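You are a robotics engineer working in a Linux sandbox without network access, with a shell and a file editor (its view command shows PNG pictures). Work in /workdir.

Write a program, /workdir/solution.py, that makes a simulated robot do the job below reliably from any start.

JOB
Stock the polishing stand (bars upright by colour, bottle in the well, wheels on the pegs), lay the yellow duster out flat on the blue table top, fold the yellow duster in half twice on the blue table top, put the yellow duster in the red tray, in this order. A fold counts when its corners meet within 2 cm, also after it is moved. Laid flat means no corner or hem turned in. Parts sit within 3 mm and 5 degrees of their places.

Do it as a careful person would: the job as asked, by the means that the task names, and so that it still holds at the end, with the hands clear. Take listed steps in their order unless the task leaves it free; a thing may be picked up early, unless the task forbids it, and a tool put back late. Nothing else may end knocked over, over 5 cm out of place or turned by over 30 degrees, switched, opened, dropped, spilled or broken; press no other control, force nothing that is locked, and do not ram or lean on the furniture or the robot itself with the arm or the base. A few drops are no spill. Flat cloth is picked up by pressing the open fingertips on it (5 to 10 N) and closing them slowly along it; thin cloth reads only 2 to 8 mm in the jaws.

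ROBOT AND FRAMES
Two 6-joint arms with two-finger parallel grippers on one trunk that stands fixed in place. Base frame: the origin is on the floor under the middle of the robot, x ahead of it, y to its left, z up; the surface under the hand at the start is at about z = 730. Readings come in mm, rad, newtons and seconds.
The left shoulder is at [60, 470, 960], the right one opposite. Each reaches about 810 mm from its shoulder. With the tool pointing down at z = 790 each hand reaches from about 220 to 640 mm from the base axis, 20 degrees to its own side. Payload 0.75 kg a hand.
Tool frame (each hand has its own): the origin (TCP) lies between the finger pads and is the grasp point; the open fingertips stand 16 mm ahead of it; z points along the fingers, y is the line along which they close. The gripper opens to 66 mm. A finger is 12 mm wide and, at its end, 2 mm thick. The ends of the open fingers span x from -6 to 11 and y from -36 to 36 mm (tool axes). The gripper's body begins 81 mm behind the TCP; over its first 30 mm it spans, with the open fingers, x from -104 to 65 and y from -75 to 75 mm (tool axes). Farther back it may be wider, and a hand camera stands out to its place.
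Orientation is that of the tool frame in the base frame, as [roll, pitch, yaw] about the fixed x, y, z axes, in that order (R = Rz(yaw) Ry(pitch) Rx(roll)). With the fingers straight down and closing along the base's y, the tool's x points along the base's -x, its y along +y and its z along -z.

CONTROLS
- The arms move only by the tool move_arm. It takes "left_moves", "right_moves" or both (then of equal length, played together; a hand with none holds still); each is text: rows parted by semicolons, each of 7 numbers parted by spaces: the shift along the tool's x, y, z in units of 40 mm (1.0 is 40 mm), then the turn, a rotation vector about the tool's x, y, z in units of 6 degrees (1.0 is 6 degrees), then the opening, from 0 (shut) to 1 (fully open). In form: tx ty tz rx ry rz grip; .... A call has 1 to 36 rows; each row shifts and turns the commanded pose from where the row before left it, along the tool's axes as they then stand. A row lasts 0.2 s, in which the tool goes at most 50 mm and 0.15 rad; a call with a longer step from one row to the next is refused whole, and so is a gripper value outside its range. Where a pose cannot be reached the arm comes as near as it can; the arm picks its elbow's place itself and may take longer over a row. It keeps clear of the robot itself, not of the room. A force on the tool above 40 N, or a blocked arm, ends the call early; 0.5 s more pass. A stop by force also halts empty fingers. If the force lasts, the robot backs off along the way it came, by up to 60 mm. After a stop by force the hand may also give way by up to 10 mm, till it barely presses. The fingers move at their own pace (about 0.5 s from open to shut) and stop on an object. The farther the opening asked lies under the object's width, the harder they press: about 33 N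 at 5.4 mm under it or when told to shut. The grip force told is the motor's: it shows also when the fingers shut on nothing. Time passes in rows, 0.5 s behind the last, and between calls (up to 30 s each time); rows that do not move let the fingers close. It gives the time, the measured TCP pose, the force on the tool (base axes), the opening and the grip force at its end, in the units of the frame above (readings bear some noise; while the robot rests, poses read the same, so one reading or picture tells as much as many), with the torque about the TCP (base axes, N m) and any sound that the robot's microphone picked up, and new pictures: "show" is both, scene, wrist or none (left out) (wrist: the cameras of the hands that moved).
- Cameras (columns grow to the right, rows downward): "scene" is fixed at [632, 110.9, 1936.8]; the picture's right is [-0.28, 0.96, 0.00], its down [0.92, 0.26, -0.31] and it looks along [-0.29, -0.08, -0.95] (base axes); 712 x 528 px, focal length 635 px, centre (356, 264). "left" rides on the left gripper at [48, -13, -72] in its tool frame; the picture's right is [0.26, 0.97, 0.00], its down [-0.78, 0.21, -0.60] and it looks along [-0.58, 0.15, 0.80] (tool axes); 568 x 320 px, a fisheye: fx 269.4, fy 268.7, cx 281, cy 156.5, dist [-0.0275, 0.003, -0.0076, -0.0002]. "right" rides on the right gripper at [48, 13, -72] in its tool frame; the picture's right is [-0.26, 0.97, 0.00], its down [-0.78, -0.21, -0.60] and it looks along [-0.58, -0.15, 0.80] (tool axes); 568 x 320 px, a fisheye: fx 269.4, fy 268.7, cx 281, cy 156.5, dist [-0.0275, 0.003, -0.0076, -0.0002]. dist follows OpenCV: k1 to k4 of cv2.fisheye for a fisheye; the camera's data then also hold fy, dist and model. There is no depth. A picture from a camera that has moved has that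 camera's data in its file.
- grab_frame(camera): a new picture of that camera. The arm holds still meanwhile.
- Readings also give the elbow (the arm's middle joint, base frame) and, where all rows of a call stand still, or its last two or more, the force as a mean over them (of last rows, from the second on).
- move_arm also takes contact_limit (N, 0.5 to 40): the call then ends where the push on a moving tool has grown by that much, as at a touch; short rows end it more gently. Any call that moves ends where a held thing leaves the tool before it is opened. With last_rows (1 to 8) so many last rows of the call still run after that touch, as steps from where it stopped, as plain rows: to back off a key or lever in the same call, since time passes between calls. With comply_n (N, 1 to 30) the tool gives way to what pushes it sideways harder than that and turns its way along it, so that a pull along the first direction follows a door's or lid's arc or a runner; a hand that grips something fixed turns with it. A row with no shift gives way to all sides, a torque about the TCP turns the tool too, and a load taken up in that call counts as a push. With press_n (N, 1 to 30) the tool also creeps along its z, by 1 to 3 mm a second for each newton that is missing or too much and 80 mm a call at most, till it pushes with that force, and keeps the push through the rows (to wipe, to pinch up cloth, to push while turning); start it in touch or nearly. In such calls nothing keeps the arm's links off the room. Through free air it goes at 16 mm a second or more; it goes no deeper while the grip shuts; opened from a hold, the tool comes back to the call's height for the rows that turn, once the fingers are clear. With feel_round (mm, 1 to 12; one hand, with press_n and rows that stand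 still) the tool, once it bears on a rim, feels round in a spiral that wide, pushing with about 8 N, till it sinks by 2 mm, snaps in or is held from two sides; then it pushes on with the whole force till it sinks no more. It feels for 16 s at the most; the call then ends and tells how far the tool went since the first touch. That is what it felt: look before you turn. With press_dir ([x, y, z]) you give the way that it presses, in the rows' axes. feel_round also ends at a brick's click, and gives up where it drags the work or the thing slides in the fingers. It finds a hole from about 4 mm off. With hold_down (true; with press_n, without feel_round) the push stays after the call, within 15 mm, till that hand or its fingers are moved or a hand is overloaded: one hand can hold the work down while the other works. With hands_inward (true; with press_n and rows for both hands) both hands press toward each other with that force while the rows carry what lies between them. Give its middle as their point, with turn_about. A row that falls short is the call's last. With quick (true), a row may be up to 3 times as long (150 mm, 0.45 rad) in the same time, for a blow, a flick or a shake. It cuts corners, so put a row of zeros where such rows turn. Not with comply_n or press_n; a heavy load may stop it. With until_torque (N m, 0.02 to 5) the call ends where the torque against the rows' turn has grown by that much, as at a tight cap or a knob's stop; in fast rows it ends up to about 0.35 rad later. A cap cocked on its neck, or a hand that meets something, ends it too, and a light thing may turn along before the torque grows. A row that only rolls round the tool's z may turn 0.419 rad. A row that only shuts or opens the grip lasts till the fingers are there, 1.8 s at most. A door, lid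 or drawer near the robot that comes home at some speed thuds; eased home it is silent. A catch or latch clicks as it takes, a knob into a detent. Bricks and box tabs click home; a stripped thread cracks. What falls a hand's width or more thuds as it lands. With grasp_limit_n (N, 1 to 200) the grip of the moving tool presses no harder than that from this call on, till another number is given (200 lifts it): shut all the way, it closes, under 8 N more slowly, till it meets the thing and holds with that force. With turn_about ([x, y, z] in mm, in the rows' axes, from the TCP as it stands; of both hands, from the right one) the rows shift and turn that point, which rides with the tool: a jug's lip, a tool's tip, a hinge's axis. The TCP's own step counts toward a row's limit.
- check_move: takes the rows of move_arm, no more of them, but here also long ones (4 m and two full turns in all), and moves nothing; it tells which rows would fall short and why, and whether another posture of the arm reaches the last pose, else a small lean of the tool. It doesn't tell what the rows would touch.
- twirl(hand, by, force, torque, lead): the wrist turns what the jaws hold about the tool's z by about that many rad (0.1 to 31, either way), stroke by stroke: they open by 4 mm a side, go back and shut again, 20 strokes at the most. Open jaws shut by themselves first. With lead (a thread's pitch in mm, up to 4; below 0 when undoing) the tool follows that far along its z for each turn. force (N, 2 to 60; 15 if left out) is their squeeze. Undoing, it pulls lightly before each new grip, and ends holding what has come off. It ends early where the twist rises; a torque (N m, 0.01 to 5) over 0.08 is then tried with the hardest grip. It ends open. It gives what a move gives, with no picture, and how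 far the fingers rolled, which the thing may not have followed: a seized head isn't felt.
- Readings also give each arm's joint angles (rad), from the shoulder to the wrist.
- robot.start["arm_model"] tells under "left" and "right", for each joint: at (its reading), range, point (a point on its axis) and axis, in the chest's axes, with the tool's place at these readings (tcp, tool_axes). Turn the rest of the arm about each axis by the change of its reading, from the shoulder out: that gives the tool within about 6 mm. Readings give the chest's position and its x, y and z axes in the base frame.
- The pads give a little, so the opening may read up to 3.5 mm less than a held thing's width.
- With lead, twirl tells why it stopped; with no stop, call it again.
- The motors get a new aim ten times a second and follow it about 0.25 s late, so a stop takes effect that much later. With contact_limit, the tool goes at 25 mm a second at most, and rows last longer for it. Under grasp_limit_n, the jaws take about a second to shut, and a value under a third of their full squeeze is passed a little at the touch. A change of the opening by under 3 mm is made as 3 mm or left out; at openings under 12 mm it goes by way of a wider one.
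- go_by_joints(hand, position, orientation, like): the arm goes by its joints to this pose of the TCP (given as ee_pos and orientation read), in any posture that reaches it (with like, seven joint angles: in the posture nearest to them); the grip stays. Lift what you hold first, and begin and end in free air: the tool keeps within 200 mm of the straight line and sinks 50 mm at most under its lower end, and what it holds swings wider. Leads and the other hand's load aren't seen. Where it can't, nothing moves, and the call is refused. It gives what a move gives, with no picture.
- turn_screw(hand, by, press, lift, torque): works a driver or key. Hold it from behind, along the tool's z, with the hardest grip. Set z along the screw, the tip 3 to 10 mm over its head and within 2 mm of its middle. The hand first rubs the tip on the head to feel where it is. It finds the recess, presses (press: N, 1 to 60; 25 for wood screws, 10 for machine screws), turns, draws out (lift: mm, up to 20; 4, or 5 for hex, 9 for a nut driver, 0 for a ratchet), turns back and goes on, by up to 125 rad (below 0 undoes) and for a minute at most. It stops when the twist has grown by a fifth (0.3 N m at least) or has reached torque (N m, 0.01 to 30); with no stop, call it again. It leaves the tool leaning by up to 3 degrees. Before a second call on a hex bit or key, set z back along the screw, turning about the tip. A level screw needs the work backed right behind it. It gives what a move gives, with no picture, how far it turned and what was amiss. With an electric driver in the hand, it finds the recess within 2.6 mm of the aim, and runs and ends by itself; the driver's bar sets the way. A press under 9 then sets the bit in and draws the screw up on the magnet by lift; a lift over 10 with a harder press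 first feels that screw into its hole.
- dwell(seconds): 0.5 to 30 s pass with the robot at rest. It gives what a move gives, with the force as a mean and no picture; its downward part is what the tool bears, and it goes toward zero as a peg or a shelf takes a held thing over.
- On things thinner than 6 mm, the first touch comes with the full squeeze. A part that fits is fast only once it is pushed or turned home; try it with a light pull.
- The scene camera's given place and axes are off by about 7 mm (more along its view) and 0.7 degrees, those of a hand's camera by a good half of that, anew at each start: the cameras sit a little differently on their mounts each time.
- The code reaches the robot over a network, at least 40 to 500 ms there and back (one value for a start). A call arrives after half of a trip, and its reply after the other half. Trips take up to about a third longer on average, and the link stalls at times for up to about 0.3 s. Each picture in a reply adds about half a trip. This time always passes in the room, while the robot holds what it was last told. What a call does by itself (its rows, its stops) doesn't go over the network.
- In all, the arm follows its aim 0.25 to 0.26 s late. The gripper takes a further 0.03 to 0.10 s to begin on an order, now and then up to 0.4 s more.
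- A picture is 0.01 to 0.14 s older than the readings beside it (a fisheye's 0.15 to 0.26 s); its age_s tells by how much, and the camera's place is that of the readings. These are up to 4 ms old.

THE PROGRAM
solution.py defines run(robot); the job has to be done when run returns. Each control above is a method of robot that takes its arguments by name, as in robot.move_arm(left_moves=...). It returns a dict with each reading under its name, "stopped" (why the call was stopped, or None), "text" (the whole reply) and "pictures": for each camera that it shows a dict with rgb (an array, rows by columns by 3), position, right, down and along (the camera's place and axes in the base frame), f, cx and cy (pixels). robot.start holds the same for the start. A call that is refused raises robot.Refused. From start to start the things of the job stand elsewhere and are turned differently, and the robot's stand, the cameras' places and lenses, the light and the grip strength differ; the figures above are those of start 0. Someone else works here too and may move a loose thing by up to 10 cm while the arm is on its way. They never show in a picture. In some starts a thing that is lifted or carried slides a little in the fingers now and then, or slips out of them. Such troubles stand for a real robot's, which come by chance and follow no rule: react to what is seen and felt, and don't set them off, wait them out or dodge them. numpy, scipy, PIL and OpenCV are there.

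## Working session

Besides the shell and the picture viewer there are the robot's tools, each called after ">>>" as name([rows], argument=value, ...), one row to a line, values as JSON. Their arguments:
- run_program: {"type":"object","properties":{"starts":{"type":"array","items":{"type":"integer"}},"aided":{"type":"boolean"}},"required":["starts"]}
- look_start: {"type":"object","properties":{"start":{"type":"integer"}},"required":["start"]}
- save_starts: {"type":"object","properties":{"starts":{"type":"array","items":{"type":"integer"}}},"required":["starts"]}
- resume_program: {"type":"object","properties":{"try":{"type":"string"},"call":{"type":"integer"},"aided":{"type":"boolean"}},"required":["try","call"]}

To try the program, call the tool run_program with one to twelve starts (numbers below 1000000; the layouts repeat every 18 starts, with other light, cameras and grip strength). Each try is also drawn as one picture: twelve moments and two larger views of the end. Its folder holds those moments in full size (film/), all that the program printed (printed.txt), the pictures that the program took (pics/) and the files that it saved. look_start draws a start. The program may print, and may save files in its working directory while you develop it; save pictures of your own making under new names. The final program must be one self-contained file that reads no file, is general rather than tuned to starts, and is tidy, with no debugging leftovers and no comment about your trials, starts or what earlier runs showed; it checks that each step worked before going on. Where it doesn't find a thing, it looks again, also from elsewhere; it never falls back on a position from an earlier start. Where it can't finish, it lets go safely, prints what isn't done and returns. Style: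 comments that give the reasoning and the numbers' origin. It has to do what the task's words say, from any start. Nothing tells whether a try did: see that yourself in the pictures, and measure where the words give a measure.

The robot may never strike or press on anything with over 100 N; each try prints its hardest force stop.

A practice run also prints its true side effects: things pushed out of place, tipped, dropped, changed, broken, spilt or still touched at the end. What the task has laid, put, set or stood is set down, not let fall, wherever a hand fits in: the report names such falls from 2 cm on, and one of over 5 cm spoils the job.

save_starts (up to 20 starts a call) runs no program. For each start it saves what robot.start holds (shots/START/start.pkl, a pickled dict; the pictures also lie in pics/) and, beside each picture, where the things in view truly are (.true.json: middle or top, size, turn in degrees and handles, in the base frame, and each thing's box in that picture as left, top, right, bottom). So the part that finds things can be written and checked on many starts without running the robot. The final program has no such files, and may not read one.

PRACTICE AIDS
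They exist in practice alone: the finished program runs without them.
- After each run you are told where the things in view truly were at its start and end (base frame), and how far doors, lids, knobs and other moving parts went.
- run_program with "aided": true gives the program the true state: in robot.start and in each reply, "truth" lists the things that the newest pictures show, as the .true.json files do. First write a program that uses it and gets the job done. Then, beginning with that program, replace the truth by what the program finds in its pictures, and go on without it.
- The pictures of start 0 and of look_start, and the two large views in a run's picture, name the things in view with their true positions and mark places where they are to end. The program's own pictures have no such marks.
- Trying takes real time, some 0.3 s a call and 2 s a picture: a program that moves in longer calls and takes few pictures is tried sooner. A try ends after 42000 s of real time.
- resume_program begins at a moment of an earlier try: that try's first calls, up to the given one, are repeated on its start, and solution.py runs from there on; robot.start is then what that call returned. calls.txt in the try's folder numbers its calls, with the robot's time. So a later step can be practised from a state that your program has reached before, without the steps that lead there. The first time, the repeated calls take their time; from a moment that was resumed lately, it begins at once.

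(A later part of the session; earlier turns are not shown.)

```bash
cd /workdir && cat dev/t123.py dev/dry.py && cat src/60_hands.py
```

```text
from dry import *
def world(T):
    d=np.array([T[0]-493,T[1]-230,0.]); w=restore('/workdir/runs/162_start89/ck360.pkl'); w.given['table']=w.given['table']+d; w.given['stand']=w.given['stand']+d; w.tray=w.tray.moved(d)
    for p in w.seated: p.__init__(p.colour,p.pose.moved(d))
    return w
def gazing(w,arm,eye,target,rightward):
    sight=unit(target-eye); right=unit(rightward-rightward@sight*sight)
    return Pose(eye,np.c_[right,np.cross(sight,right),sight]@rot((-21*DEG,0,0)))*w.mount(arm).inv()
TS=((493,230),(493,180),(493,80),(442,30),(442,130),(393,30),(393,80))
if __name__=='__main__':
  for T in TS:
    w=world(T); cols=w.obstacles(); print(T,'bed',w.bed)
    for side in (-1,1):
        t=at(w.bed+(side*126,0),0); o=[]
        for arm in w.arms:
          for r in (1,-1):
            ok=[]
            for d in (-60,0,40,80,120,160,200):
                p=gazing(w,arm,t+(-side*d,0,220),t,np.array([0,r,0.])); ps=[p.moved((0,y,0)) for y in (-90,90)]
                if min(map(arm.room,ps))>.03 and min(cols.clearance(q(hand_points(66))) for q in ps)>15: ok.append(d)
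            o.append('%s%+d %s'%(arm.name[0],r,ok))
        print('   side',side,o)
    w.rolls=dict(left=0,right=0); y=w.rim_before((400,0))[1]+26-146
    print('   fwd',[x for x in range(430,520,10) if w.within_reach(at((x,y),22),266)],[x for x in range(230,300,10) if w.within_reach(at((x,y),152),266)])
"""dry run helpers: restore a checkpoint with a fake robot that follows paths exactly"""
from off import *
import types
def restore(path):
    w=Folder.__new__(Folder); w.left=Arm.__new__(Arm); w.right=Arm.__new__(Arm); w.arms=(w.left,w.right); w.sightings=[]
    class U(pickle.Unpickler):
        def persistent_load(s,i): return Pose(i[1],i[2]) if i[0]=='Pose' else getattr(w,i[1]) if i[0]=='Arm' else Part(i[1],Pose(i[2],i[3])) if i[0]=='Part' else None
    d=U(open(path,'rb')).load(); w.__dict__.update(d['w'])
    for k,v in d['arms'].items(): getattr(w,k).__dict__.update(v)
    for a in w.arms: a.senses = np.where([1, 0, 0, 1, 0, 1], -np.sign(a.shoulder[1]), 1); a.strayed = False
    w.truth=d['truth']; w.log=[]
    def play(paths,openings=None,pressing=False,**o):
        for arm,path in paths.items():
            qs=np.array([arm.q]+[arm.solve(p) for p in path]); jump=np.abs(np.diff(qs,axis=0)).max()
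            if jump>0.5: print('   JUMP',arm.name,jump.round(2))
            arm.read_q=arm.solve(path[-1])-arm.offset
            if openings and arm in openings: arm.width=arm.opening=max(2.5,np.atleast_1d(openings[arm])[-1])
        w.log.append(paths)
    def still(openings,rows=1,**o):
        for arm,v in openings.items(): arm.width=arm.opening=max(2.5,np.atleast_1d(v)[-1])
    w.play=play; w.hold_still=still; w.press=lambda arm,f,way: play({arm:[arm.pose.raised(-9)]})
    return w
def note(*a):
    if a[0] not in ('pressed','pinched') or (a[0]=='pressed' and VERB): print('  ',*[('%.2f'%x if isinstance(x,float) else x) for x in a])
VERB=False
lib.note=note
import traceback; lib.traceback=traceback
# ---------------------------------------------------------------- pinching and carrying cloth

PINCH = np.array([TIP_X, 0.0, TIP])     # where the fingertips meet, in the tool frame
SPAN = 36.0                             # the opening with which a pinch begins; from less the cloth slips out
PRESS = 6.0                             # N; with the joints' friction the fingertips then press about 9
TILTS = np.arange(-24, 79, 3) * DEG
# Corner points of the hand: its bracket, the room that this needs as it comes down, rails, camera, wrist and fingers.
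HAND_SHAPE = np.vstack([box_points(-104, 0, -42, 42, -111, -81), box_points(-118, 0, -42, 42, -240, -111),
                        box_points(-28, 28, -75, 75, -111, -81), box_points(30, 72, -34, 34, -110, -61),
                        box_points(-45, 45, -45, 45, -260, -140), box_points(-2, 9, -20, 20, TIP, TIP)])


class Lost(Failed):
    """The duster is out of sight, or a hand did not get it, or no longer has it."""

    def __str__(self):
        return "it was lost from sight or from the hand"


def tips_at(point, heading, lean=0.0, pitch=0.0, roll=0.0):
    """A hand with its fingertips at a point, and the ridge in its jaws along `heading`. The fingers swing from
    straight down by `lean` along the ridge, which leaves the jaws level, and then by `pitch` to its left."""
    R = rot(pitch * rot_z(heading)[:, 0]) @ hand_turn(heading, lean) @ rot_z(-roll)
    return Pose(point - R @ PINCH, R)


def reaching(arm, point, heading, least=-np.inf, roll=0.0):
    """Such poses for each of the TILTS in the arm's plane, with no less lean than `least`."""
    off = bearing(arm, point) - heading
    leans = np.maximum(least, np.arcsin(np.sin(TILTS) * np.cos(off)))
    pitches = np.arctan(np.tan(TILTS) * np.sin(off))
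    return [tips_at(point, heading, lean, pitch, roll) for lean, pitch in zip(leans, pitches)]


def least_lean(apart):
    """Hands that face each other have to lean apart by so much, or their brackets meet."""
    return min(36 * DEG, (255 - apart) * 0.22 * DEG)


def tips(arm):
    return arm.pose(PINCH)


def holding(arm):
    return 0.8 < arm.width < 16         # empty jaws read 0, a pinch of the duster 2 and more


def closing(span, step):
    """Openings, one for each row, that shut the jaws slowly. They take no small steps under 12 mm."""
    return np.r_[np.linspace(span, 13, int(span / step) - 1)[1:], 0, 0]


def angle_of(way):
    return np.arctan2(way[1], way[0])


def left_of(way):
    return np.array([-way[1], way[0]])


def bearing(arm, point):
    """The heading from the shoulder to a point: leaning this way lengthens the reach most."""
    return angle_of(point[:2] - arm.shoulder[:2])


def skid(arm, point):
    """How far a hand slides outward as it presses there and its soft joints give: 5 mm at a reach of 650."""
    out = (point - arm.shoulder) * (1, 1, 0) / 650
    return 5.5 * out * norm(out)


def heading_of(pose):
    """The heading that a hand has when it is set upright by the shortest turn."""
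    axis = np.cross(pose.R[:, 2], -UP)
    return angle_of(-rot(unit(axis) * np.arctan2(norm(axis), -pose.R[2, 2])) @ pose.R[:, 0])


def hands_gaps(lefts, rights):
    """The gap between the hands for each pair of these poses: the widest slab that fits between them."""
    yaw = angle_of(lefts[0](PINCH) - rights[0](PINCH))
    normals = np.array([(rot_z(yaw + turn * DEG) @ rot_y(tilt * DEG))[:, 0]
                        for turn in (-30, 0, 30) for tilt in range(-45, 46, 15)]).T
    left, right = (np.array([pose(HAND_SHAPE) for pose in poses]) @ normals for poses in (lefts, rights))
    return (left.min(1)[:, None] - right.max(1)).max(2)


def forearm_gap(arm, pose, other):
    """How near the other hand, at its pose, is to the axis of this arm's forearm."""
    return norm(np.linspace(*arm.joints_at(arm.solve(pose)), 12)[:, None] - other(HAND_BODY)).min()


def paced(stations, speed):
    """One row of numbers for each row of a move through these stations."""
    lengths = np.r_[0, np.cumsum(norm(np.diff(stations, axis=0)) + 1e-3)]
    marks = lengths[-1] * np.r_[0, eased(lengths[-1] / speed)]
    return np.array([np.interp(marks, lengths, column) for column in np.transpose(stations)]).T


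def flinging(end, way, start, run, length):
    """The points, one for each row, at which the fingertips fling out what hangs `length` below them, and lay it down.

    Let straight down, its lower end would as likely turn under as not. So the hands go along `way` for half of its
    swing, from `start` to `run` beyond the `end`, and drop as it whips out ahead of them. Then they draw it back, slowly
    lest it slide on. The numbers are those that opened the worst curled ends in a model of a hanging chain.
    """
    low = 0.54 * length
    swing = [(start, length + 40), (0.47 * start + 0.53 * run, length + 22), (run, length + 40), (run - 32, min(length, low + 122))]
    drag = paced([(run - 46, low), (0.56 * (run - 46), 0.8 * low), (0.24 * (run - 46), 0.45 * low), (8, 24), (0, 9)], 28)
    return [at(end + step * way, height) for step, height in [*swing, *drag]]


class Pincher(Stocker):
    rolls = None                        # by how much each hand, as it pinched, was turned from facing the other

    def carried(self, arm, options, quick_rows):
        """A path through one of each row's poses: it tilts the hand as little and as smoothly as the reach and
        the things around allow. The first row of `options` is where the hand stands."""
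        offs = np.array([rotvec(arm.pose.R @ pose.R.T) for pose in options[0]])
        first = np.argmin(norm(offs))
        columns, body = self.obstacles(), hand_points(8)
        change, calm_rows = np.abs(TILTS - TILTS[:, None]), len(options) - 1 - quick_rows
        totals, rows, choices, joints = 9 * change[first], [], [], []
        for k, poses in enumerate(options[1:], 1):
            askew = rot(offs[first] * max(0.0, 1 - k / max(12, 0.6 * calm_rows)))     # what the hand is turned otherwise goes out on the way
            rows.append([Pose(pose(PINCH) - askew @ pose.R @ PINCH, askew @ pose.R) for pose in poses])
            joints.append(np.array([arm.solve(pose) for pose in rows[-1]]))
            rooms = np.minimum(joints[-1] - arm.low, arm.high - joints[-1]).min(1)
            gaps = np.array([min(columns.clearance(pose(body)), pose(HAND_BODY)[:, 2].min() - TABLE_Z) for pose in rows[-1]])
            steps = change + 99 * (change > (7 if k <= calm_rows else 19) * DEG)
            if k > calm_rows:           # a joint turns 0.4 rad in a row; for more, the row lasts longer
                steps = steps + 20 * (np.abs(joints[-1][:, None] - joints[-2]).max(2) - 0.36).clip(0)
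            choices.append((totals + steps).argmin(1))
            totals = (totals + steps).min(1) + 0.3 * np.abs(TILTS) + 100 * (0.05 - rooms).clip(0) + 0.3 * (15 - gaps).clip(0)
            totals += (0.75 - joints[-1][:, 2]).clip(0)     # with the elbow bent less, under 2 cm of reach are left
        path, k = [], totals.argmin()
        for poses, choice in zip(rows[::-1], choices[::-1]):
            path.insert(0, poses[k])
            k = choice[k]
        gap, room = min(columns.clearance(pose(body)) for pose in path), min(arm.room(pose) for pose in path)  # dbg
        if gap < 8 or room < 0: note("CARRY TIGHT", arm.name, gap, room)  # dbg
        return path

    def carry(self, arm, points, heading=None, speed=22.0, fling=()):
        """Take the fingertips through the points, and then through those of a `fling`, one in each row.
        By the last of the former the hand is turned to `heading`, or else in line with the arm."""
        points = paced([tips(arm), *points], speed)
        near, far = bearing(arm, points[0]), bearing(arm, points[-1])
        headings = np.linspace(near + wrap(heading_of(arm.pose) - near),
                               far + (0.0 if heading is None else wrap(heading - far)), len(points))
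        rows = [*zip(points, headings), *((point, headings[-1]) for point in fling)]
        self.bear({arm: self.carried(arm, [reaching(arm, *row) for row in rows], len(fling))}, len(fling))

    def carry_both(self, middles, apart, speed=22.0, toe=0.0, fling=(), slope=0.0):
        """The same for the middle between both hands' fingertips. By the second point the hands are so far apart
        and side by side, the line between them rising to the left by the angle `slope`. With `toe` they turn
        the ends of what they hold away from the robot."""
        left, right = tips(self.left), tips(self.right)
        undone = np.maximum(0.0, 1 - np.arange(len(middles) + 1) / 2)
        yaws, spans = undone * wrap(angle_of(left - right) - np.pi / 2), apart + undone * (norm(left - right) - apart)
        slopes = slope + undone * (np.arcsin(unit(left - right)[2]) - slope)
        stations = [*paced(np.c_[[(left + right) / 2, *middles], 200 * yaws, slopes, spans], speed),     # a turn counts 200 mm a rad
                    *((*point, 0.0, slope, apart) for point in fling)]
        paths = {arm: self.carried(arm, [
            reaching(arm, (x, y, z) + side * span / 2 * rot_z(turn / 200) @ (0, np.cos(rise), np.sin(rise)), turn / 200 - side * np.pi / 2,
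                     least_lean(span), self.rolls[arm.name] - side * toe)
            for x, y, z, turn, rise, span in stations], len(fling))
            for arm, side in zip(self.arms, (1, -1))}
        gap = min(hands_gaps([a], [b]).min() for a, b in zip(*paths.values()))  # dbg
        if gap < 10: note("HANDS TIGHT", gap)  # dbg
        self.bear(paths, len(fling))

    def bear(self, paths, quick_rows=0):
        """Play paths, their last rows in a quick call, and make sure that the hands still hold."""
        count = len(next(iter(paths.values()))) - quick_rows
        for part, options in [(slice(count), {})] + [(slice(count, None), {"quick": True})] * (quick_rows > 0):
            if self.play({arm: path[part] for arm, path in paths.items()}, **options):
                raise Lost
            self.check_hold(*paths)

    def check_hold(self, *arms):
        if not all(holding(arm) for arm in arms):
            raise Lost

    def pinch_options(self, arm, spot, along, turns, span):
        """(cost, pose) for the ways to pinch at a spot, with the ridge turned from the direction `along` by
        one of `turns`. Upright and unturned is best."""
        columns, ahead, options = self.obstacles(), bearing(arm, spot), []
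        # Nothing else may stand between the fingertips either.
        points = np.vstack([hand_points(span), spaced((TIP_X, TIP_X), (-span / 2, span / 2), (TIP, TIP))])
        for turn, flip in itertools.product(np.multiply(turns, DEG), (0, np.pi)):
            heading = angle_of(along) + turn + flip
            off = abs(wrap(heading - ahead))
            for lean in np.arange(-36, 37, 6) * DEG if off < 150 * DEG else ():
                pose = tips_at(at(spot, 0), heading, lean)
                if min(arm.room(pose), arm.room(hovering(pose, 75))) > 0.02:
                    gap = min(columns.clearance(pose(points)), columns.clearance(hovering(pose, 75)(points)))
                    if gap > 4:
                        options.append((1.5 * abs(lean) + lean ** 2 + abs(turn) + 0.25 * off - min(gap, 20) / 20, pose))
        return options

    def best_pair(self, lefts, rights):
        """Of both hands' options, the cheapest pair (cost, left pose, right pose) that leaves room between the
        hands, and with which the wrists can turn till the hands are side by side; or None."""
        if not lefts or not rights:
            return None
        turn = wrap(np.pi / 2 - angle_of(lefts[0][1](PINCH) - rights[0][1](PINCH)))
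        costs = [np.array([cost + 99 * (abs(wrap(heading_of(pose) - bearing(arm, pose.p)) + turn) > 145 * DEG)
                           for cost, pose in options]) for arm, options in zip(self.arms, (lefts, rights))]
        lefts, rights = ([pose for _, pose in options] for options in (lefts, rights))
        totals = costs[0][:, None] + costs[1] + 99 * (hands_gaps(lefts, rights) < 15) + abs(turn) / 2
        for i, k in zip(*np.unravel_index(totals.argsort(axis=None), totals.shape)):
            if totals[i, k] > 50 or abs(turn) > 112 * DEG:
                return None
            # Closer than 65 mm the robot takes the arms to meet.
            if min(forearm_gap(self.left, lefts[i], rights[k]), forearm_gap(self.right, rights[k], lefts[i])) > 70:
                return totals[i, k], lefts[i], rights[k]
        return None

    def pinch_both(self, left, right, span=SPAN, together=False):
        """Pinch at both poses, the nearer one first, since the other arm reaches over it. Returns their distance.

        Closing `together`, both hands press before either draws the duster out of shape.
        """
        facing = angle_of(left(PINCH) - right(PINCH))
        self.rolls = {"left": heading_of(left) - facing - np.pi, "right": heading_of(right) - facing}
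        for arm, pose in sorted(zip(self.arms, (left, right)), key=lambda pair: pair[1].p[0]):
            if together:
                self.touch(arm, pose.moved(-skid(arm, pose.p)), span, PRESS)
            else:
                self.pinch(arm, pose, span)
        if together:
            # Meanwhile they draw apart a little, or the ridge between them would come out crooked.
            rows = {arm: [(side * 0.6 * rot_z(facing)[:, 0], np.zeros(3), width, arm.side) for width in closing(span, 5)]
                    for arm, side in zip(self.arms, (1, -1))}
            if self.send(rows, {"grasp_limit_n": 200}):
                self.hold_still({arm: 0 for arm in self.arms}, 2)       # the ridge shifting in the jaws can stop them
            note("pinched both", self.left.width, self.right.width)
            self.check_hold(*self.arms)
        return norm(tips(self.left) - tips(self.right))

    def touch(self, arm, pose, span, force):
        """Come down on the table at a pose, the fingers `span` apart."""
        if pose is None or self.fly(arm, hovering(pose, 75), opening=span) or self.go(arm, hovering(pose, 18), speed=15):
            raise Lost
        self.play({arm: [pose.raised(9)]})
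        self.press(arm, force, 8)
        note("pressed", arm.name, tips(arm), arm.pose.p - pose.p, arm.force, "heading", heading_of(pose) / DEG, "lean", np.arccos(min(1, -pose.R[2, 2])) / DEG)

    def stroke(self, arm, path, widths, force):
        """Go through a path on the table while the fingertips keep pressing."""
        self.play({arm: path}, {arm: widths}, pressing=True, press_n=force, press_dir=list(arm.aim_R.T @ -UP), grasp_limit_n=200)

    def pinch(self, arm, pose, span=SPAN):
        """Press the open fingertips on the table at a pose and close them."""
        self.touch(arm, pose, span, PRESS)
        widths = closing(span, 6)
        self.stroke(arm, [arm.pose] * len(widths), widths, PRESS)
        note("pinched", arm.name, arm.pose.p - pose.p, arm.force, arm.width)
        self.check_hold(arm)
        if arm.width < 1.3:             # only the hem's very edge, which would slip out in the air
            raise Lost

    def let_go(self, *arms):
        self.hold_still({arm: 24.0 for arm in arms}, 2)
        self.play({arm: line(arm.pose, hovering(arm.pose, FLIGHT), 15) for arm in arms})
```

```bash
cd /workdir && cat src/80_fold.py src/90_job.py
```

```text
# ---------------------------------------------------------------- folding, and the tray
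#
# A pinch on the table gets only the top layer. So the doubled duster is laid with its left end on the tray's rim,
# where a finger can get under it, and the second fold leaves a bulge that serves the same purpose.

HALF = SIDE / 2
SPINE_SPAN = 46.0                       # a pinch this wide bends the duster sharply where the first fold is to be
STRIP_HALF = HALF / 2 - 4               # from the doubled duster's open edge to its middle line; the fold's bend takes the rest
OVERHANG = 26.5                         # under 20 the finger misses the end, and from 33 on it sags into the tray
RAMP_LOSS = 2.0                         # what the ramp up to the rim takes of the length, less the hems' roundness
CREST = 28.0                            # the second fold's bulge is highest so far inside its outline
# Height and slant in degrees of the finger that is to get under that bulge: just clear of the table, then scraping on it.
SCOOPS = [(3.0, 42), (1.0, 42), (-1.0, 32)]
GAPE = 40.0


def double_lay(run):
    """How far before their end, and how high, the fingertips go as they lay the doubled duster. The hems touch down
    on a shallow ramp, so that the table sweeps curled corners open; the longer the `run`, the surer."""
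    return [(run, HALF + 14), (run, HALF - 7), (0.45 * run, 90), (28, 45), (3, 23), (0, 20)]


def gliding(arm, stations, speed):
    """A path from where a hand stands through stations. Each has a point for the fingertips and, in degrees,
    the heading, the lean, and how far the fingers trail behind as the hand goes to its left."""
    heading, pitch, back = Rotation.from_matrix(arm.pose.R @ DOWN).as_euler("ZXY", degrees=True)
    rows = paced([(*tips(arm), heading, -back, -pitch), *((*point, *angles) for point, *angles in stations)], speed)
    return [tips_at(row[:3], *row[3:] * (DEG, DEG, -DEG)) for row in rows[1:]]


def levelled(pose, point):
    """A hand that leans as at this pose, but with its jaws level and its fingertips at a point."""
    heading, _, back = Rotation.from_matrix(pose.R @ DOWN).as_euler("ZXY")
    return tips_at(point, heading, -back)


def gaping(shut, width, way=UP):
    """The pose at which only the finger on the side `way` has moved to open the jaws to a width."""
    return shut.moved(width / 2 * shut.R[:, 1] * np.sign(shut.R[:, 1] @ way))


def top_hem(cloth, out, trim, whole):
    """The hem of a folded duster's top layer on the side `out`. It may end `trim` short of the outline's corners."""
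    right, left = (max(cloth.rectangle(), key=lambda corner: corner @ (out + way * left_of(out))) for way in (1, -1))
    return Hem(right + trim * unit(left - right), left - trim * unit(left - right), -1, whole)


class Folder(Spreader):
    open_edge = X                       # the side on which the hems of the first fold lie

    def rim_before(self, point):
        """The nearest point of the outer edge of the tray's rim along the lane."""
        return self.tray((self.tray.inv()(at(point, 0))[0], -TRAY_HALF, 0))[:2]

    def spine_place(self):
        """Where the first fold has to lie, with the hems beyond it."""
        x = max(PLATFORM_X + 140, self.tray.p[0] - TRAY_HALF + 5)
        return np.array([x, self.rim_before((x + 60, 0))[1] + OVERHANG + RAMP_LOSS - HALF])

    def fold_first(self, cloth):
        """Lift the duster by its middle line, so that the halves hang down evenly and no corner is bent in the jaws.
        Then draw it onto the table with the hems trailing."""
        ahead, corners = cloth.frame()[1], cloth.quad()
        right, left = (corners[np.argsort(way * corners @ left_of(ahead))[:2]].mean(0) for way in (1, -1))
        # The bends of both folds take more of the half that comes to lie underneath, and the right hand falls a little short.
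        right, left = right + 4.5 * ahead, left + 3 * ahead
        across = unit(left - right)
        centre, width = cloth.chord((left + right) / 2, across, 24)
        pair = self.best_pair(*(self.pinch_options(arm, centre + (way * (width / 2 - 13) + 2) * across, across, (0,), SPINE_SPAN)
                                for arm, way in zip(self.arms, (1, -1))))
        if not pair:
            self.slide(cloth, -angle_of(ahead), self.bed - (24, 10))       # into the right arm's reach
            raise Lost
        # The slack that the duster lay with is drawn out, so that the fold runs straight between the hands.
        apart = self.pinch_both(*pair[1:], SPINE_SPAN, together=True) + np.clip(0.7 * (SIDE - width), 0, 6)
        goals = {arm: arm.pose.raised(TABLE_Z + 32 - tips(arm)[2]) for arm in self.arms}
        for _ in range(2):              # the aims have crept under the table top, so the first call falls short
            self.bear({arm: line(arm.pose, goal, 10) for arm, goal in goals.items()})
        end, here = self.spine_place(), (tips(self.left) + tips(self.right)) / 2
        run = min(230.0, self.farthest - 70 - end[0])
        while run > 155 and self.right_reach(end + (run, -apart / 2)) > 740:       # farther out the hand has to lean too much
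            run -= 5
        note("run", run)
        points = [at(here, 70), at(here, HALF + 26), *(at(end + step * X, height + TRAY_RIM / 2) for step, height in double_lay(run))]
        self.carry_both(points[:4], apart, 15, slope=TRAY_RIM / apart)
        self.carry_both(points[4:], apart, 22, slope=TRAY_RIM / apart)
        # The rear fingers stay while the jaws open, and then stroke down what stood in them.
        widths = (13.0, 32.0, 50.0)
        self.play({arm: [arm.pose.moved((-width / 2, 0, 0)) for width in widths] for arm in self.arms}, dict.fromkeys(self.arms, widths))
        self.play({arm: through([arm.pose, *(levelled(arm.pose, at(tips(arm)[:2] - 28 * X, floor + height)) for height in (12, 70))], 10)
                   for arm, floor in zip(self.arms, (TRAY_RIM, 0))})

    def strip_ends(self, cloth):
        """The point at which the strip's middle line crosses the rim, and its right end. Both are taken from the
        open edge, on which the corners lie."""
        middle, ahead, _ = cloth.frame()
        left = left_of(ahead)
        on_rim = middle + (self.rim_before(middle) - middle) @ left * left
        crossing = cloth_in(cloth.view, TRAY_RIM + 2).edge(on_rim - 14 * left, ahead, 8) + 14 * left - STRIP_HALF * ahead
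        return crossing, cloth.edge(cloth.edge(middle - (HALF - 26) * left, ahead, 15) - STRIP_HALF * ahead, -left, 40)

    def overhang(self, cloth):
        return SIDE - RAMP_LOSS - norm(np.subtract(*self.strip_ends(cloth)))

    def drift(self, end, way):
        """How far the strip's end, last seen at `end`, has since been drawn along `way`; nil if a hand hides it."""
        cloth = cloth_in(self.look(), 2 * LAYER)
        offsets = cloth.outline[cloth.free] - end if cloth else np.zeros((0, 2))
        shifts = offsets[(np.abs(cross(offsets, way)) < 40) & (np.abs(offsets @ way) < 20)] @ way
        note("drift", len(shifts), float(np.median(shifts)) if len(shifts) else 0, np.round(np.array(true(self, "yellow duster")[0]["own_corners"])[self.order] - (0, 0, 730)).astype(int).tolist() if true(self, "yellow duster") else "")
        return (np.median(shifts) if len(shifts) > 25 else 0.0) * way

    def fold_second(self, cloth):
        """Take both layers flat between the fingers where they overhang the rim, and lay that end on the other."""
        arm, (crossing, right) = self.left, self.strip_ends(cloth)
        ahead = cloth.frame()[1]
        left, heading, low = left_of(ahead), angle_of(ahead), TRAY_FLOOR + 5.5

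        def hand(inside, height, width):
            return gaping(tips_at(at(crossing + inside * left, height), heading, 0, -45 * DEG), max(width, 6))

        note("overhang", self.overhang(cloth), "skew", (crossing - right) @ ahead)
        self.fly(arm, hand(45, 80, GAPE), opening=GAPE)
        self.go(arm, hand(45, 9, GAPE), hand(34, low, GAPE), hand(15, low, GAPE), speed=12)
        # The lower finger is over the rim before the jaws are shut.
        widths = np.r_[GAPE, GAPE - 4, closing(GAPE, 7)]
        self.play({arm: [hand(11, TRAY_RIM + min(5, 9 * k - 9), width) for k, width in enumerate(widths)]}, {arm: widths})
        self.check_hold(arm)
        if arm.width < 1.95:            # two layers read more
            note("ONE LAYER", arm.width)
            raise Lost
        # The end may sag, so the length of the duster tells better than the picture how deep the grip is.
        held, right = tips(arm)[:2], right + self.drift(right, left)
        depth = SIDE - RAMP_LOSS - (held - right) @ left
        hinge = held - (HALF - RAMP_LOSS - depth) * left + 2 * ahead        # drooping, the corners land 2 mm short
        # The arc is 2 mm slack, lest it drag the lower half. It ends 5 mm far: on the way to the tray the top layer slips back by 10.
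        radius, goal = HALF - depth - 2, at(hinge - (HALF - depth + 5) * left, 20)
        # The fingers turn with the end as far as the arm's reach allows, lest they crease it.
        last = max(pitch for pitch in range(-30, 41, 2) if pitch == -30 or arm.room(tips_at(goal - (0, 25, 0), heading, 0, pitch * DEG)) > 0.02)
        note("grip", arm.width, "depth", depth, "last", last)
        # It comes down aslant from their side, so that they are swept outward and don't turn under.
        stations = [(at(hinge + radius * np.cos(angle * DEG) * left + np.interp(angle, (25, 140, 180), (-2, 8, 0)) * ahead,
                        radius * np.sin(angle * DEG) + LAYER * (1 + angle / 90)), heading / DEG, 0, np.interp(angle, (40, 90, 130), (45, 0, -last)))
                    for angle in (25, 45, 70, 90, 115, 140, 160)]
        stations.append((goal, heading / DEG, 0, -last))
        self.bear({arm: gliding(arm, stations[:4], 14)})
        drift = np.r_[self.drift(right, left), 0]
        self.bear({arm: gliding(arm, [(point + drift, *angles) for point, *angles in stations[4:]], 14)})
        note("laid", arm.width, tips(arm) - goal)
        # The finger under the end is drawn out, and the other one strokes the end down.
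        out, height = np.r_[-left, 0], tips(arm)[2]
        opened = [gaping(arm.pose, width, -out) for width in (13, 20)]
        self.play({arm: opened}, {arm: (13, 20)})
        self.go(arm, opened[-1].moved(24 * out + (TABLE_Z + 15 - height) * UP), opened[-1].moved(28 * out + 50 * UP), speed=10)

    def scoop(self, fold, ahead, height, pitch):
        """Shut the slanting jaws on a fold. The lower fingertip slides in under it at this height, and the upper one
        comes straight down on its crest; any other way it would pull the top layer along."""
        arm, out, widths = self.left, np.r_[left_of(ahead), 0], np.r_[GAPE + 4, closing(GAPE + 4, 4)]
        path = [gaping(tips_at(at(fold, height) + (gap * np.cos(pitch) - CREST) * out, angle_of(ahead), -8 * DEG, -pitch), gap)
                for gap in widths.clip(13)]
        note("scoop", height, min(map(arm.room, path)), self.obstacles().clearance(path[0](hand_points(44))), self.obstacles().clearance(path[-1](hand_points(6))))
        self.fly(arm, path[0].raised(60), opening=widths[0])
        self.go(arm, path[0].raised(4), speed=15)
        self.settle({arm: path[0]})
        self.play({arm: path[1:]}, {arm: widths[1:]})

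    def into_tray(self, cloth):
        """Take the packet by its second fold, which bulges so that a slanting finger slides under it, and draw it
        over the rim into the tray. Hung up, its layers would shift on each other."""
        arm = self.left
        for height, pitch in SCOOPS:
            middle, ahead, _ = cloth.frame()
            self.scoop(cloth.edge(middle, left_of(ahead), 15), ahead, height, pitch * DEG)
            if holding(arm):
                break
            self.release()
            cloth = self.duster(cloth.height)       # a finger that doesn't get under it pushes it along
        self.check_hold(arm)
        way, heading = self.tray.R[:2, 1], self.tray.yaw / DEG
        end = self.tray.p[:2] + (HALF / 2 - 8) * way
        stations = [(at(tips(arm)[:2] + 12 * way, 40), angle_of(ahead) / DEG, -8, pitch)]
        stations += [(at(end - step * way, height), heading, -8, trail)
                     for step, height, trail in ((170, 70, 30), (70, 70, 28), (15, 36, 28), (0, 15, 25))]
        self.bear({arm: gliding(arm, stations, 14)})
        self.let_go(arm)

    def unfold(self):
        """Undo the folds in turn, each by the top layer's hem. Returns the letter of the last move, if any.

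        Hung from any other place, a duster that has been folded falls into the same folds again.
        """
        done, self.open_edge = "", X
        while len(done) < 8 and not done.endswith(("L", "F", "T")):
            cloth = self.duster()
            size = cloth.frame()[2]
            if size.min() > HALF + 45 or cloth.area < 0.75 * size.prod() or "W" in done and size.max() < SIDE - 45:
                break
            try:
                done += (self.open_packet if size.max() < HALF + 70 else self.open_strip)(cloth, done)
            except Failed:
                done += "!"
            note("UNFOLDING", done)
            self.release()
        return done[-1:]

    def open_packet(self, cloth, done):
        """Make the next move to undo the second fold, and return its letter."""
        if cloth.middle[1] > self.lane[1]:      # in the tray there is no room to turn it
            self.trail(cloth, sorted(cloth.corners(), key=lambda corner: corner.point @ (-1, 1)), 12)
            return "T"
        if not done:
            goal = np.array([self.bed[0] - HALF / 2 + 45, max(self.lane[0] + 25 + HALF / 2, 0)])
            self.slide(cloth, -np.pi / 2 - angle_of(cloth.frame()[1]), goal)
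            self.open_edge = -Y
            return "R"
        hem = top_hem(cloth, -X, 12, False)
        grip = self.hem_grip(cloth, hem, True, 12 + 6 * done.count("!"))
        if not grip:
            raise Lost
        self.lay_back(hem, grip)
        return "W"

    def open_strip(self, cloth, done):
        """The same for the first fold. Turned round for it, the duster is next folded with its corners in other places."""
        _, ahead, size = cloth.frame()
        across = ahead if size[0] < size[1] else left_of(ahead)
        out = across * np.sign(across @ self.open_edge)
        hem = top_hem(cloth, out, 22, True)
        turn = self.facing(cloth, hem) if done else (20 * DEG, np.array([self.bed[0], np.mean(self.lane)]))     # off the rim first
        for away in (False, True) if "W" in done or not turn else (False,):
            grip = self.hem_grip(cloth, hem, True, 14 + 6 * done.count("!"), away)
            if grip and away:
                self.lay_forward(hem, grip, True)
                return "F"
            if grip:
                self.lay_back(hem, grip)
                return "L"
        if not turn:
            raise Lost
        self.open_edge = rot_z(0.65 * turn[0])[:2, :2] @ out        # its ends lag behind
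        self.slide(cloth, *turn)
        return "R"

    def is_flat(self, cloth):
        return cloth.flat(BLUNT + 4)

    def is_strip(self, cloth):
        return cloth.folded(SIDE) and abs(self.overhang(cloth) - OVERHANG) < 21

    def is_packet(self, cloth):
        return cloth.folded(HALF) and cloth.frame()[2][1] < HALF + 6      # else the upper half hides by how much it overshoots

    def is_stowed(self, cloth):
        return cloth.folded(HALF) and np.abs((cloth.outline - self.tray.p[:2]) @ self.tray.R[:2, :2]).max() < TRAY_HALF

    def close_gap(self, cloth, end, height):
        """How far apart the layers' corners lie at the open edge's right (`end` -1) or left (1) end, by a close look."""
        ahead = cloth.frame()[1]
        out = unit(ahead + end * left_of(ahead))
        corner = max(cloth.rectangle(), key=lambda corner: corner @ out)
        gap = self.close_look(corner, out, height, (20, 10, 0)).corner_gap(corner, out)
        note("GAP SEEN", gap)
        return gap

    def corners_meet(self, cloth, most):
        """Whether they do within so many mm. That is judged less strictly as the moves for another try run out."""
        ends = [(1, TRAY_RIM + 2)] * int(cloth.folded(SIDE)) + [(-1, cloth.height - LAYER)]
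        try:
            return all(self.close_gap(cloth, *end) < most + 10 * (1 - self.moves_left / MOVES) ** 2 for end in ends)
        except Failed:                  # then the neat outline has to do
            return True
        finally:
            self.release()

    def fold_and_stow(self, cloth):
        """Take the flat duster through both folds and into the tray. False if it has to be spread anew."""
        # Each step, the height at which the outline then lies, the tests for the states before and after it, and
        # the gap that may then show between corners. Their heights differ too, which takes the rest of the 2 cm.
        for step, height, unchanged, worked, gap in ((self.fold_first, 2 * LAYER, self.is_flat, self.is_strip, 21),
                                                     (self.fold_second, 3 * LAYER, self.is_strip, self.is_packet, 15.5),
                                                     (self.into_tray, 3 * LAYER + TRAY_FLOOR, self.is_packet, self.is_stowed, 18)):
            for _ in range(4):
                with suppress(Failed):  # the picture tells what has come of it
                    step(cloth)
                self.release()
                cloth = self.duster(height)
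                report(self, step.__name__, cloth, worked(cloth))  # dbg
                if worked(cloth) or not unchanged(cloth):
                    break
            if not (worked(cloth) and self.corners_meet(cloth, gap)):
                self.moves_left -= 5
                return False
        return True
# ---------------------------------------------------------------- the job

class Worker(Folder):

    def survey(self):
        self.calibrate()
        if not any(self.find_tray(self.look()) for _ in range(3)):
            raise Failed("the tray was not found")

    def see_to_duster(self):
        """Spread, fold and stow the duster, anew if a fold comes out untidy."""
        begun = ""
        while not self.fold_and_stow(self.spread(begun)):
            print("The duster came out untidy, and is spread anew.")
            begun = self.unfold()
            note("UNFOLDED", begun)

    def give_up(self):
        """Set down whatever the hands hold, and take them out of the way."""
        for arm in self.arms:
            if arm.opening == 0 and arm.width >= 16:        # a part; it ends 60 mm at most under the fingertips
                self.go(arm, arm.pose.raised(min(0.0, TABLE_Z + FLIGHT - tips(arm)[2])), speed=10)
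                for _ in range(2):
                    self.press(arm, 4, FLIGHT / 2)
                self.hold_still({arm: FULL_OPEN}, 3)
                self.go(arm, hovering(arm.pose, FLIGHT), speed=10)
        self.release()

    def attempt(self, work, words):
        """Do a part of the job. If that fails, let go and say so."""
        try:
            work()
        except Failed as reason:
            print("Not done: %s (%s)." % (words, reason))
            with suppress(Failed):
                self.give_up()
            return False
        return True


def run(robot):
    worker = Worker(robot)
    if worker.attempt(worker.survey, "the whole job"):
        stocked = worker.attempt(worker.stock, "stocking the stand")
        worker.attempt(worker.see_to_duster, "folding the duster and putting it in the tray")
        if stocked:                     # the duster has been swung about beside the stand, so that is checked once more
            worker.attempt(worker.stock, "stocking the stand")
```

```bash
cd /workdir && (cd dev && python3 t167.py); grep -n "def spy_point" -A32 dev/debug.py src/debug.py debug.py 2>/dev/null
```

```text
(493, 230) ['(-1, -1) l tilt9 p40', '(1, -1) l tilt10 p24', '(1, 1) l tilt0 p40', '(-1, 1) l tilt18 p40'] 0.3
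(493, 180) ['(-1, -1) l tilt9 p40', '(1, -1) l tilt22 p34', '(1, 1) l tilt0 p40', '(-1, 1) l tilt18 p40'] 0.3
(493, 80) ['(-1, -1) l tilt10 p37', '(1, -1) r tilt21 p50', '(1, 1) l tilt0 p40', '(-1, 1) l tilt9 p27'] 0.3
(442, 30) ['(-1, -1) r tilt18 p40', '(1, -1) r tilt22 p60', '(1, 1) l tilt18 p40', '(-1, 1) l tilt9 p27'] 0.3
(442, 130) ['(-1, -1) l tilt9 p40', '(1, -1) NONE', '(1, 1) l tilt18 p40', '(-1, 1) l tilt9 p27'] 0.3
(393, 30) ['(-1, -1) r tilt18 p40', '(1, -1) NONE', '(1, 1) l tilt33 p34', '(-1, 1) l tilt9 p27'] 0.4
(393, 80) ['(-1, -1) l tilt10 p50', '(1, -1) NONE', '(1, 1) l tilt33 p34', '(-1, 1) l tilt27 p40'] 0.3
dev/debug.py:86:def spy_point(w, arm, corner, out, point, pose, pitch):
dev/debug.py-87-    t = true(w, 'yellow duster')
dev/debug.py-88-    a = np.array(t[0]['own_corners']) if t else np.zeros((1, 3)); k = norm(a[:, :2] - corner).argmin(); a = a[k]
dev/debug.py-89-    note('POINT', arm.name, 'soft' if k % 2 else 'stiff', 'seen', None if point is None else np.round(point - (0, 0, 730)).astype(int).tolist(), 'true', np.round(a - (0, 0, 730)).astype(int).tolist(),
dev/debug.py-90-         'tilt %d pitch %d' % (np.arccos(min(1, -pose.R[2, 2])) / DEG, pitch / DEG))
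dev/debug.py-91-    if point is not None and k % 2 and a[2] >= 741 and point[2] < 730 + STANDING: point = np.r_[point[:2], a[2]]
dev/debug.py-92-    return point
```

```bash
cd /workdir && cat > dev/t168.py <<'E'
from t123 import *
for T in TS:
    w=world(T); cols=w.obstacles(); body=hand_points(SPAN)
    print(T,'bed',w.bed.round(),'lane',np.round(w.lane),'farthest',round(w.farthest), 'stand x',w.stand(box_points(*STAND_BOX))[:,0].min().round(),w.stand(box_points(*STAND_BOX))[:,0].max().round())
    for s in ((1,-1),(1,1)):
        out=unit(np.array(s,float)); corner=w.bed+146*np.array(s)
        for arm in w.arms:
          for flip in (1,-1):
            best=[]
            for turn,lean,first in itertools.product((0,-15,15,-30,30),range(-36,37,9),(0,-10,-20,-30)):
                pose=tips_at(at(corner-FLAP*out,5.5+abs(lean)/15),angle_of(flip*left_of(out))+turn*DEG,lean*DEG,flip*first*DEG)
                off=abs(wrap(heading_of(pose)-bearing(arm,corner)))/DEG
                ps=[pose,*eyeing(pose,out)]
                r=[arm.room(p) for p in ps]; c=[cols.clearance(p(body)) for p in ps]
                if off<150 and min(r)>.03: best.append((round(min(c)),turn,lean,first,[round(x) for x in c]))
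            ok=[b for b in best if b[0]>6]; ok.sort(key=lambda b:abs(b[1])+abs(b[2])/2+abs(b[3]))
            print('   ',s,arm.name,flip,len(best),'best',sorted(best)[-1:] ,'ok',ok[:2])
E
cd dev && python3 t168.py; cd .. && cat src/45_room.py | head -120
```

```text
(493, 230) bed [419. 227.] lane [ 47. 418.] farthest 687 stand x 466.0 591.0
    (1, -1) left 1 81 best [(39, 30, -36, -30, [39, 46, 81])] ok [(21, 0, 0, -10, [21, 107, 43]), (18, 0, 9, -10, [18, 121, 49])]
    (1, -1) left -1 79 best [(39, 30, 36, -30, [39, 84, 104])] ok [(21, 0, 0, -10, [21, 124, 58]), (16, 0, -9, -10, [16, 121, 48])]
    (1, -1) right 1 0 best [] ok []
    (1, -1) right -1 0 best [] ok []
    (1, 1) left 1 52 best [(51, -30, 36, -10, [51, 118, 57])] ok [(30, 0, 0, 0, [30, 115, 54]), (25, 0, -9, 0, [25, 107, 59])]
    (1, 1) left -1 124 best [(51, -30, -36, -30, [51, 77, 81])] ok [(21, 0, 0, 0, [21, 85, 21]), (26, 0, 9, 0, [26, 105, 41])]
    (1, 1) right 1 0 best [] ok []
    (1, 1) right -1 0 best [] ok []
(493, 180) bed [419. 177.] lane [ -3. 368.] farthest 687 stand x 466.0 591.0
    (1, -1) left 1 45 best [(39, 30, -36, -30, [39, 46, 81])] ok [(26, 0, 0, -20, [26, 130, 67]), (23, 0, 9, -20, [23, 134, 64])]
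    (1, -1) left -1 47 best [(39, 30, 36, -30, [39, 84, 104])] ok [(25, 0, 0, -20, [25, 138, 72]), (23, 0, -9, -20, [23, 127, 64])]
    (1, -1) right 1 0 best [] ok []
    (1, -1) right -1 0 best [] ok []
    (1, 1) left 1 40 best [(51, -30, 36, -20, [51, 119, 79])] ok [(39, -15, 0, 0, [39, 118, 55]), (34, -15, -9, 0, [34, 109, 60])]
    (1, 1) left -1 115 best [(51, -30, -36, -30, [51, 77, 81])] ok [(21, 0, 0, 0, [21, 85, 21]), (26, 0, 9, 0, [26, 105, 41])]
    (1, 1) right 1 0 best [] ok []
    (1, 1) right -1 0 best [] ok []
(493, 80) bed [419.  77.] lane [-103.  268.] farthest 687 stand x 466.0 591.0
    (1, -1) left 1 0 best [] ok []
    (1, -1) left -1 0 best [] ok []
    (1, -1) right 1 45 best [(26, 15, 18, -30, [26, 107, 66])] ok [(9, 0, 18, -10, [9, 118, 41]), (21, 0, 18, -20, [21, 132, 58])]
    (1, -1) right -1 9 best [(23, 30, -9, -20, [23, 126, 55])] ok [(23, 30, -9, -20, [23, 126, 55]), (8, 15, -36, -30, [8, 108, 57])]
    (1, 1) left 1 31 best [(50, -30, 18, -10, [50, 138, 74])] ok [(39, -15, 0, 0, [39, 118, 55]), (34, -15, -9, 0, [34, 109, 60])]
    (1, 1) left -1 94 best [(50, -30, -9, -10, [50, 134, 70])] ok [(21, 0, 0, 0, [21, 85, 21]), (26, 0, 9, 0, [26, 105, 41])]
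    (1, 1) right 1 0 best [] ok []
    (1, 1) right -1 0 best [] ok []
(442, 30) bed [412.  27.] lane [-153.  218.] farthest 636 stand x 415.0 540.0
    (1, -1) left 1 0 best [] ok []
    (1, -1) left -1 0 best [] ok []
    (1, -1) right 1 65 best [(25, -15, 18, -30, [25, 112, 74])] ok [(11, 0, 9, -20, [11, 109, 46]), (8, 0, 18, -20, [8, 113, 51])]
    (1, -1) right -1 14 best [(20, 30, 0, -10, [20, 106, 48])] ok [(7, 30, -9, 0, [7, 74, 25]), (20, 30, 0, -10, [20, 106, 48])]
    (1, 1) left 1 19 best [(47, -30, 9, -20, [47, 132, 68])] ok [(18, -30, 0, 0, [18, 82, 18]), (28, -15, -18, -10, [28, 101, 66])]
    (1, 1) left -1 87 best [(45, -30, -9, -30, [45, 134, 86])] ok [(16, 0, 27, 0, [16, 88, 41]), (18, 0, 18, -10, [18, 106, 43])]
    (1, 1) right 1 0 best [] ok []
    (1, 1) right -1 0 best [] ok []
(442, 130) bed [412. 127.] lane [-53. 318.] farthest 636 stand x 415.0 540.0
    (1, -1) left 1 14 best [(27, 30, -9, -30, [27, 124, 79])] ok [(19, 0, 0, -30, [19, 111, 47]), (24, 0, 9, -30, [24, 120, 73])]
    (1, -1) left -1 16 best [(43, 30, 27, -30, [43, 111, 74])] ok [(32, 0, 0, -30, [32, 116, 80]), (29, 0, -9, -30, [29, 103, 74])]
    (1, -1) right 1 22 best [(3, 0, 36, -30, [3, 65, 43])] ok []
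    (1, -1) right -1 5 best [(-3, 30, -18, -20, [-3, 85, 42])] ok []
    (1, 1) left 1 36 best [(47, -30, 9, -20, [47, 132, 68])] ok [(10, -15, 0, 0, [10, 74, 10]), (18, -15, -9, 0, [18, 88, 24])]
    (1, 1) left -1 112 best [(45, -30, -9, -30, [45, 134, 86])] ok [(16, 0, 27, 0, [16, 88, 41]), (18, 0, 18, -10, [18, 106, 43])]
    (1, 1) right 1 0 best [] ok []
    (1, 1) right -1 0 best [] ok []
(393, 30) bed [412.  27.] lane [-153.  218.] farthest 587 stand x 366.0 491.0
    (1, -1) left 1 0 best [] ok []
    (1, -1) left -1 0 best [] ok []
    (1, -1) right 1 65 best [(14, 30, 0, -30, [14, 116, 53])] ok [(9, -15, 27, -30, [9, 87, 65]), (14, 30, 0, -30, [14, 116, 53])]
    (1, -1) right -1 14 best [(5, 30, 0, -20, [5, 94, 30])] ok []
    (1, 1) left 1 19 best [(18, -30, -18, -20, [18, 80, 48])] ok [(12, -30, -9, -20, [12, 101, 39]), (18, -30, -18, -20, [18, 80, 48])]
    (1, 1) left -1 87 best [(23, 30, 36, -30, [23, 80, 88])] ok [(14, 0, 27, -30, [14, 81, 69]), (10, 15, 36, -20, [10, 81, 68])]
    (1, 1) right 1 0 best [] ok []
    (1, 1) right -1 0 best [] ok []
(393, 80) bed [412.  77.] lane [-103.  268.] farthest 587 stand x 366.0 491.0
    (1, -1) left 1 0 best [] ok []
    (1, -1) left -1 0 best [] ok []
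    (1, -1) right 1 47 best [(4, 30, 9, -30, [4, 97, 46])] ok []
    (1, -1) right -1 10 best [(-5, 30, -9, -20, [-5, 86, 40])] ok []
    (1, 1) left 1 31 best [(18, -30, -18, -20, [18, 80, 48])] ok [(12, -30, -9, -20, [12, 101, 39]), (18, -30, -18, -20, [18, 80, 48])]
    (1, 1) left -1 97 best [(23, 30, 36, -30, [23, 80, 88])] ok [(14, 0, 27, -30, [14, 81, 69]), (10, 15, 36, -20, [10, 81, 68])]
    (1, 1) right 1 0 best [] ok []
    (1, 1) right -1 0 best [] ok []
# ---------------------------------------------------------------- keeping the hand clear

TIP_X = 3.4                             # the middle of the fingertips along the tool's x
FLIGHT = 105.0                          # over the table; the tallest thing, the bottle in its well, is 86


def spaced(*ranges):
    return np.array(list(itertools.product(*(np.linspace(a, b, int((b - a) / 14) + 2) if b > a else [a]
                                             for a, b in ranges))))


# The gripper's body as described, and a box round the camera.
HAND_BODY = np.vstack([spaced((-104, 65), (-75, 75), (-81, -81)), spaced((30, 72), (-34, 34), (-61, -61)),
                       spaced((72, 72), (-34, 34), (-110, -75)), spaced((65, 65), (-75, 75), (-125, -95)),
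                       spaced((-104, -104), (-40, 40), (-125, -95)), spaced((45, 45), (-40, 40), (-200, -140))])


def hand_points(width):
    """Points on the hand in the tool frame. The fingers widen and thicken from their tips on."""
    fingers = [(x, side * (width / 2 + out), TIP - up) for up in range(0, 76, 6) for side in (-1, 1)
               for x in (-1.4 - 0.19 * up, 8.2 + 0.15 * up) for out in (0.0, 2 + 0.6 * up)]
    return np.vstack([fingers, HAND_BODY])


class Columns:
    """Obstacles as upright columns: (pose, half sizes, rounding, top over the table) each."""

    def __init__(self, columns):
        self.middles = np.array([pose.p[:2] for pose, *_ in columns])
        self.turns = np.exp(-1j * np.array([pose.yaw for pose, *_ in columns]))
        self.halves, self.radii, self.tops = (np.array([column[k] for column in columns], float) for k in (1, 2, 3))

    def clearance(self, points):
        local = ((points[:, None, :2] - self.middles) @ (1, 1j)) * self.turns
        dx, dy = np.abs(local.real) - self.halves[:, 0], np.abs(local.imag) - self.halves[:, 1]
        aside = np.hypot(dx.clip(0), dy.clip(0)) + np.maximum(dx, dy).clip(None, 0) - self.radii
        over = points[:, 2:] - TABLE_Z - self.tops
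        return (np.hypot(aside.clip(0), over.clip(0)) + np.maximum(aside, over).clip(None, 0)).min()


class Pilot(Finder):
    """Moves the hands between the things."""

    def obstacles(self, but=None):
        stand = self.stand
        columns = [(on_table(PLATFORM_X - 500, 0), (500, 590), 0, PLATFORM_Z - TABLE_Z),
                   (self.table * Pose((TABLE_HALF[0] + 470, 0, 0)), (500, 2000), 0, 2000),    # the wall's rails
                   (stand * Pose((np.mean(RACK[:2]), np.mean(RACK[2:]), 0)),
                    (np.ptp(RACK[:2]) / 2, np.ptp(RACK[2:]) / 2), 0, RACK_TOP),
                   (stand * Pose((*WELL, 0)), (0, 0), WELL_RADIUS, RACK_TOP)]
        columns += [(stand * Pose((*peg, 0)), (0, 0), 5, PEG_TOP) for peg in PEGS]
        columns += [(self.tray * Pose(R=rot_z(k * np.pi / 2)) * Pose((TRAY_HALF - 3, 0, 0)), (3, TRAY_HALF), 0, TRAY_RIM)
                    for k in range(4)]
        for part in self.loose + self.seated:
            if part is but:
                continue
            top = part.points[:, 2].max() - TABLE_Z
            if part.upright and part.kind != "bar":
                columns.append((part.pose, (0, 0), SHAPES[part.kind][:, 0].max(), top))
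            else:
                (x, y), size, angle = cv2.minAreaRect(part.points[:, :2].astype(np.float32))
                columns.append((on_table(x, y, angle * DEG), np.divide(size, 2), 0, top))
        return Columns(columns)

    def fly(self, arm, goal, load=np.zeros((0, 3)), opening=None, but=None):
        """Swing to a goal, by the lowest arc that keeps the hand and its load (tool frame) clear."""
        columns, here = self.obstacles(but), arm.pose
        points = np.vstack([hand_points(max(arm.width, opening or 0)), load])
        enough = min(15.0, columns.clearance(here(points)) - 3, columns.clearance(goal(points)) - 3)
        ways = []
        for height in (0, FLIGHT + 10, FLIGHT + 50, FLIGHT + 100):
            a, b = (pose.raised(max(0.0, TABLE_Z + height - pose(points)[:, 2].min())) for pose in (here, goal))
            path = (line(here, a) if a.p[2] > here.p[2] else []) + arm.swing(b, a)
            path += line(b, goal) if b.p[2] > goal.p[2] else []
            ways.append((min(columns.clearance(pose(points)) for pose in path), path))
            if ways[-1][0] > enough:
                break
        return self.play({arm: max(ways, key=lambda way: way[0])[1]}, None if opening is None else {arm: opening})
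```

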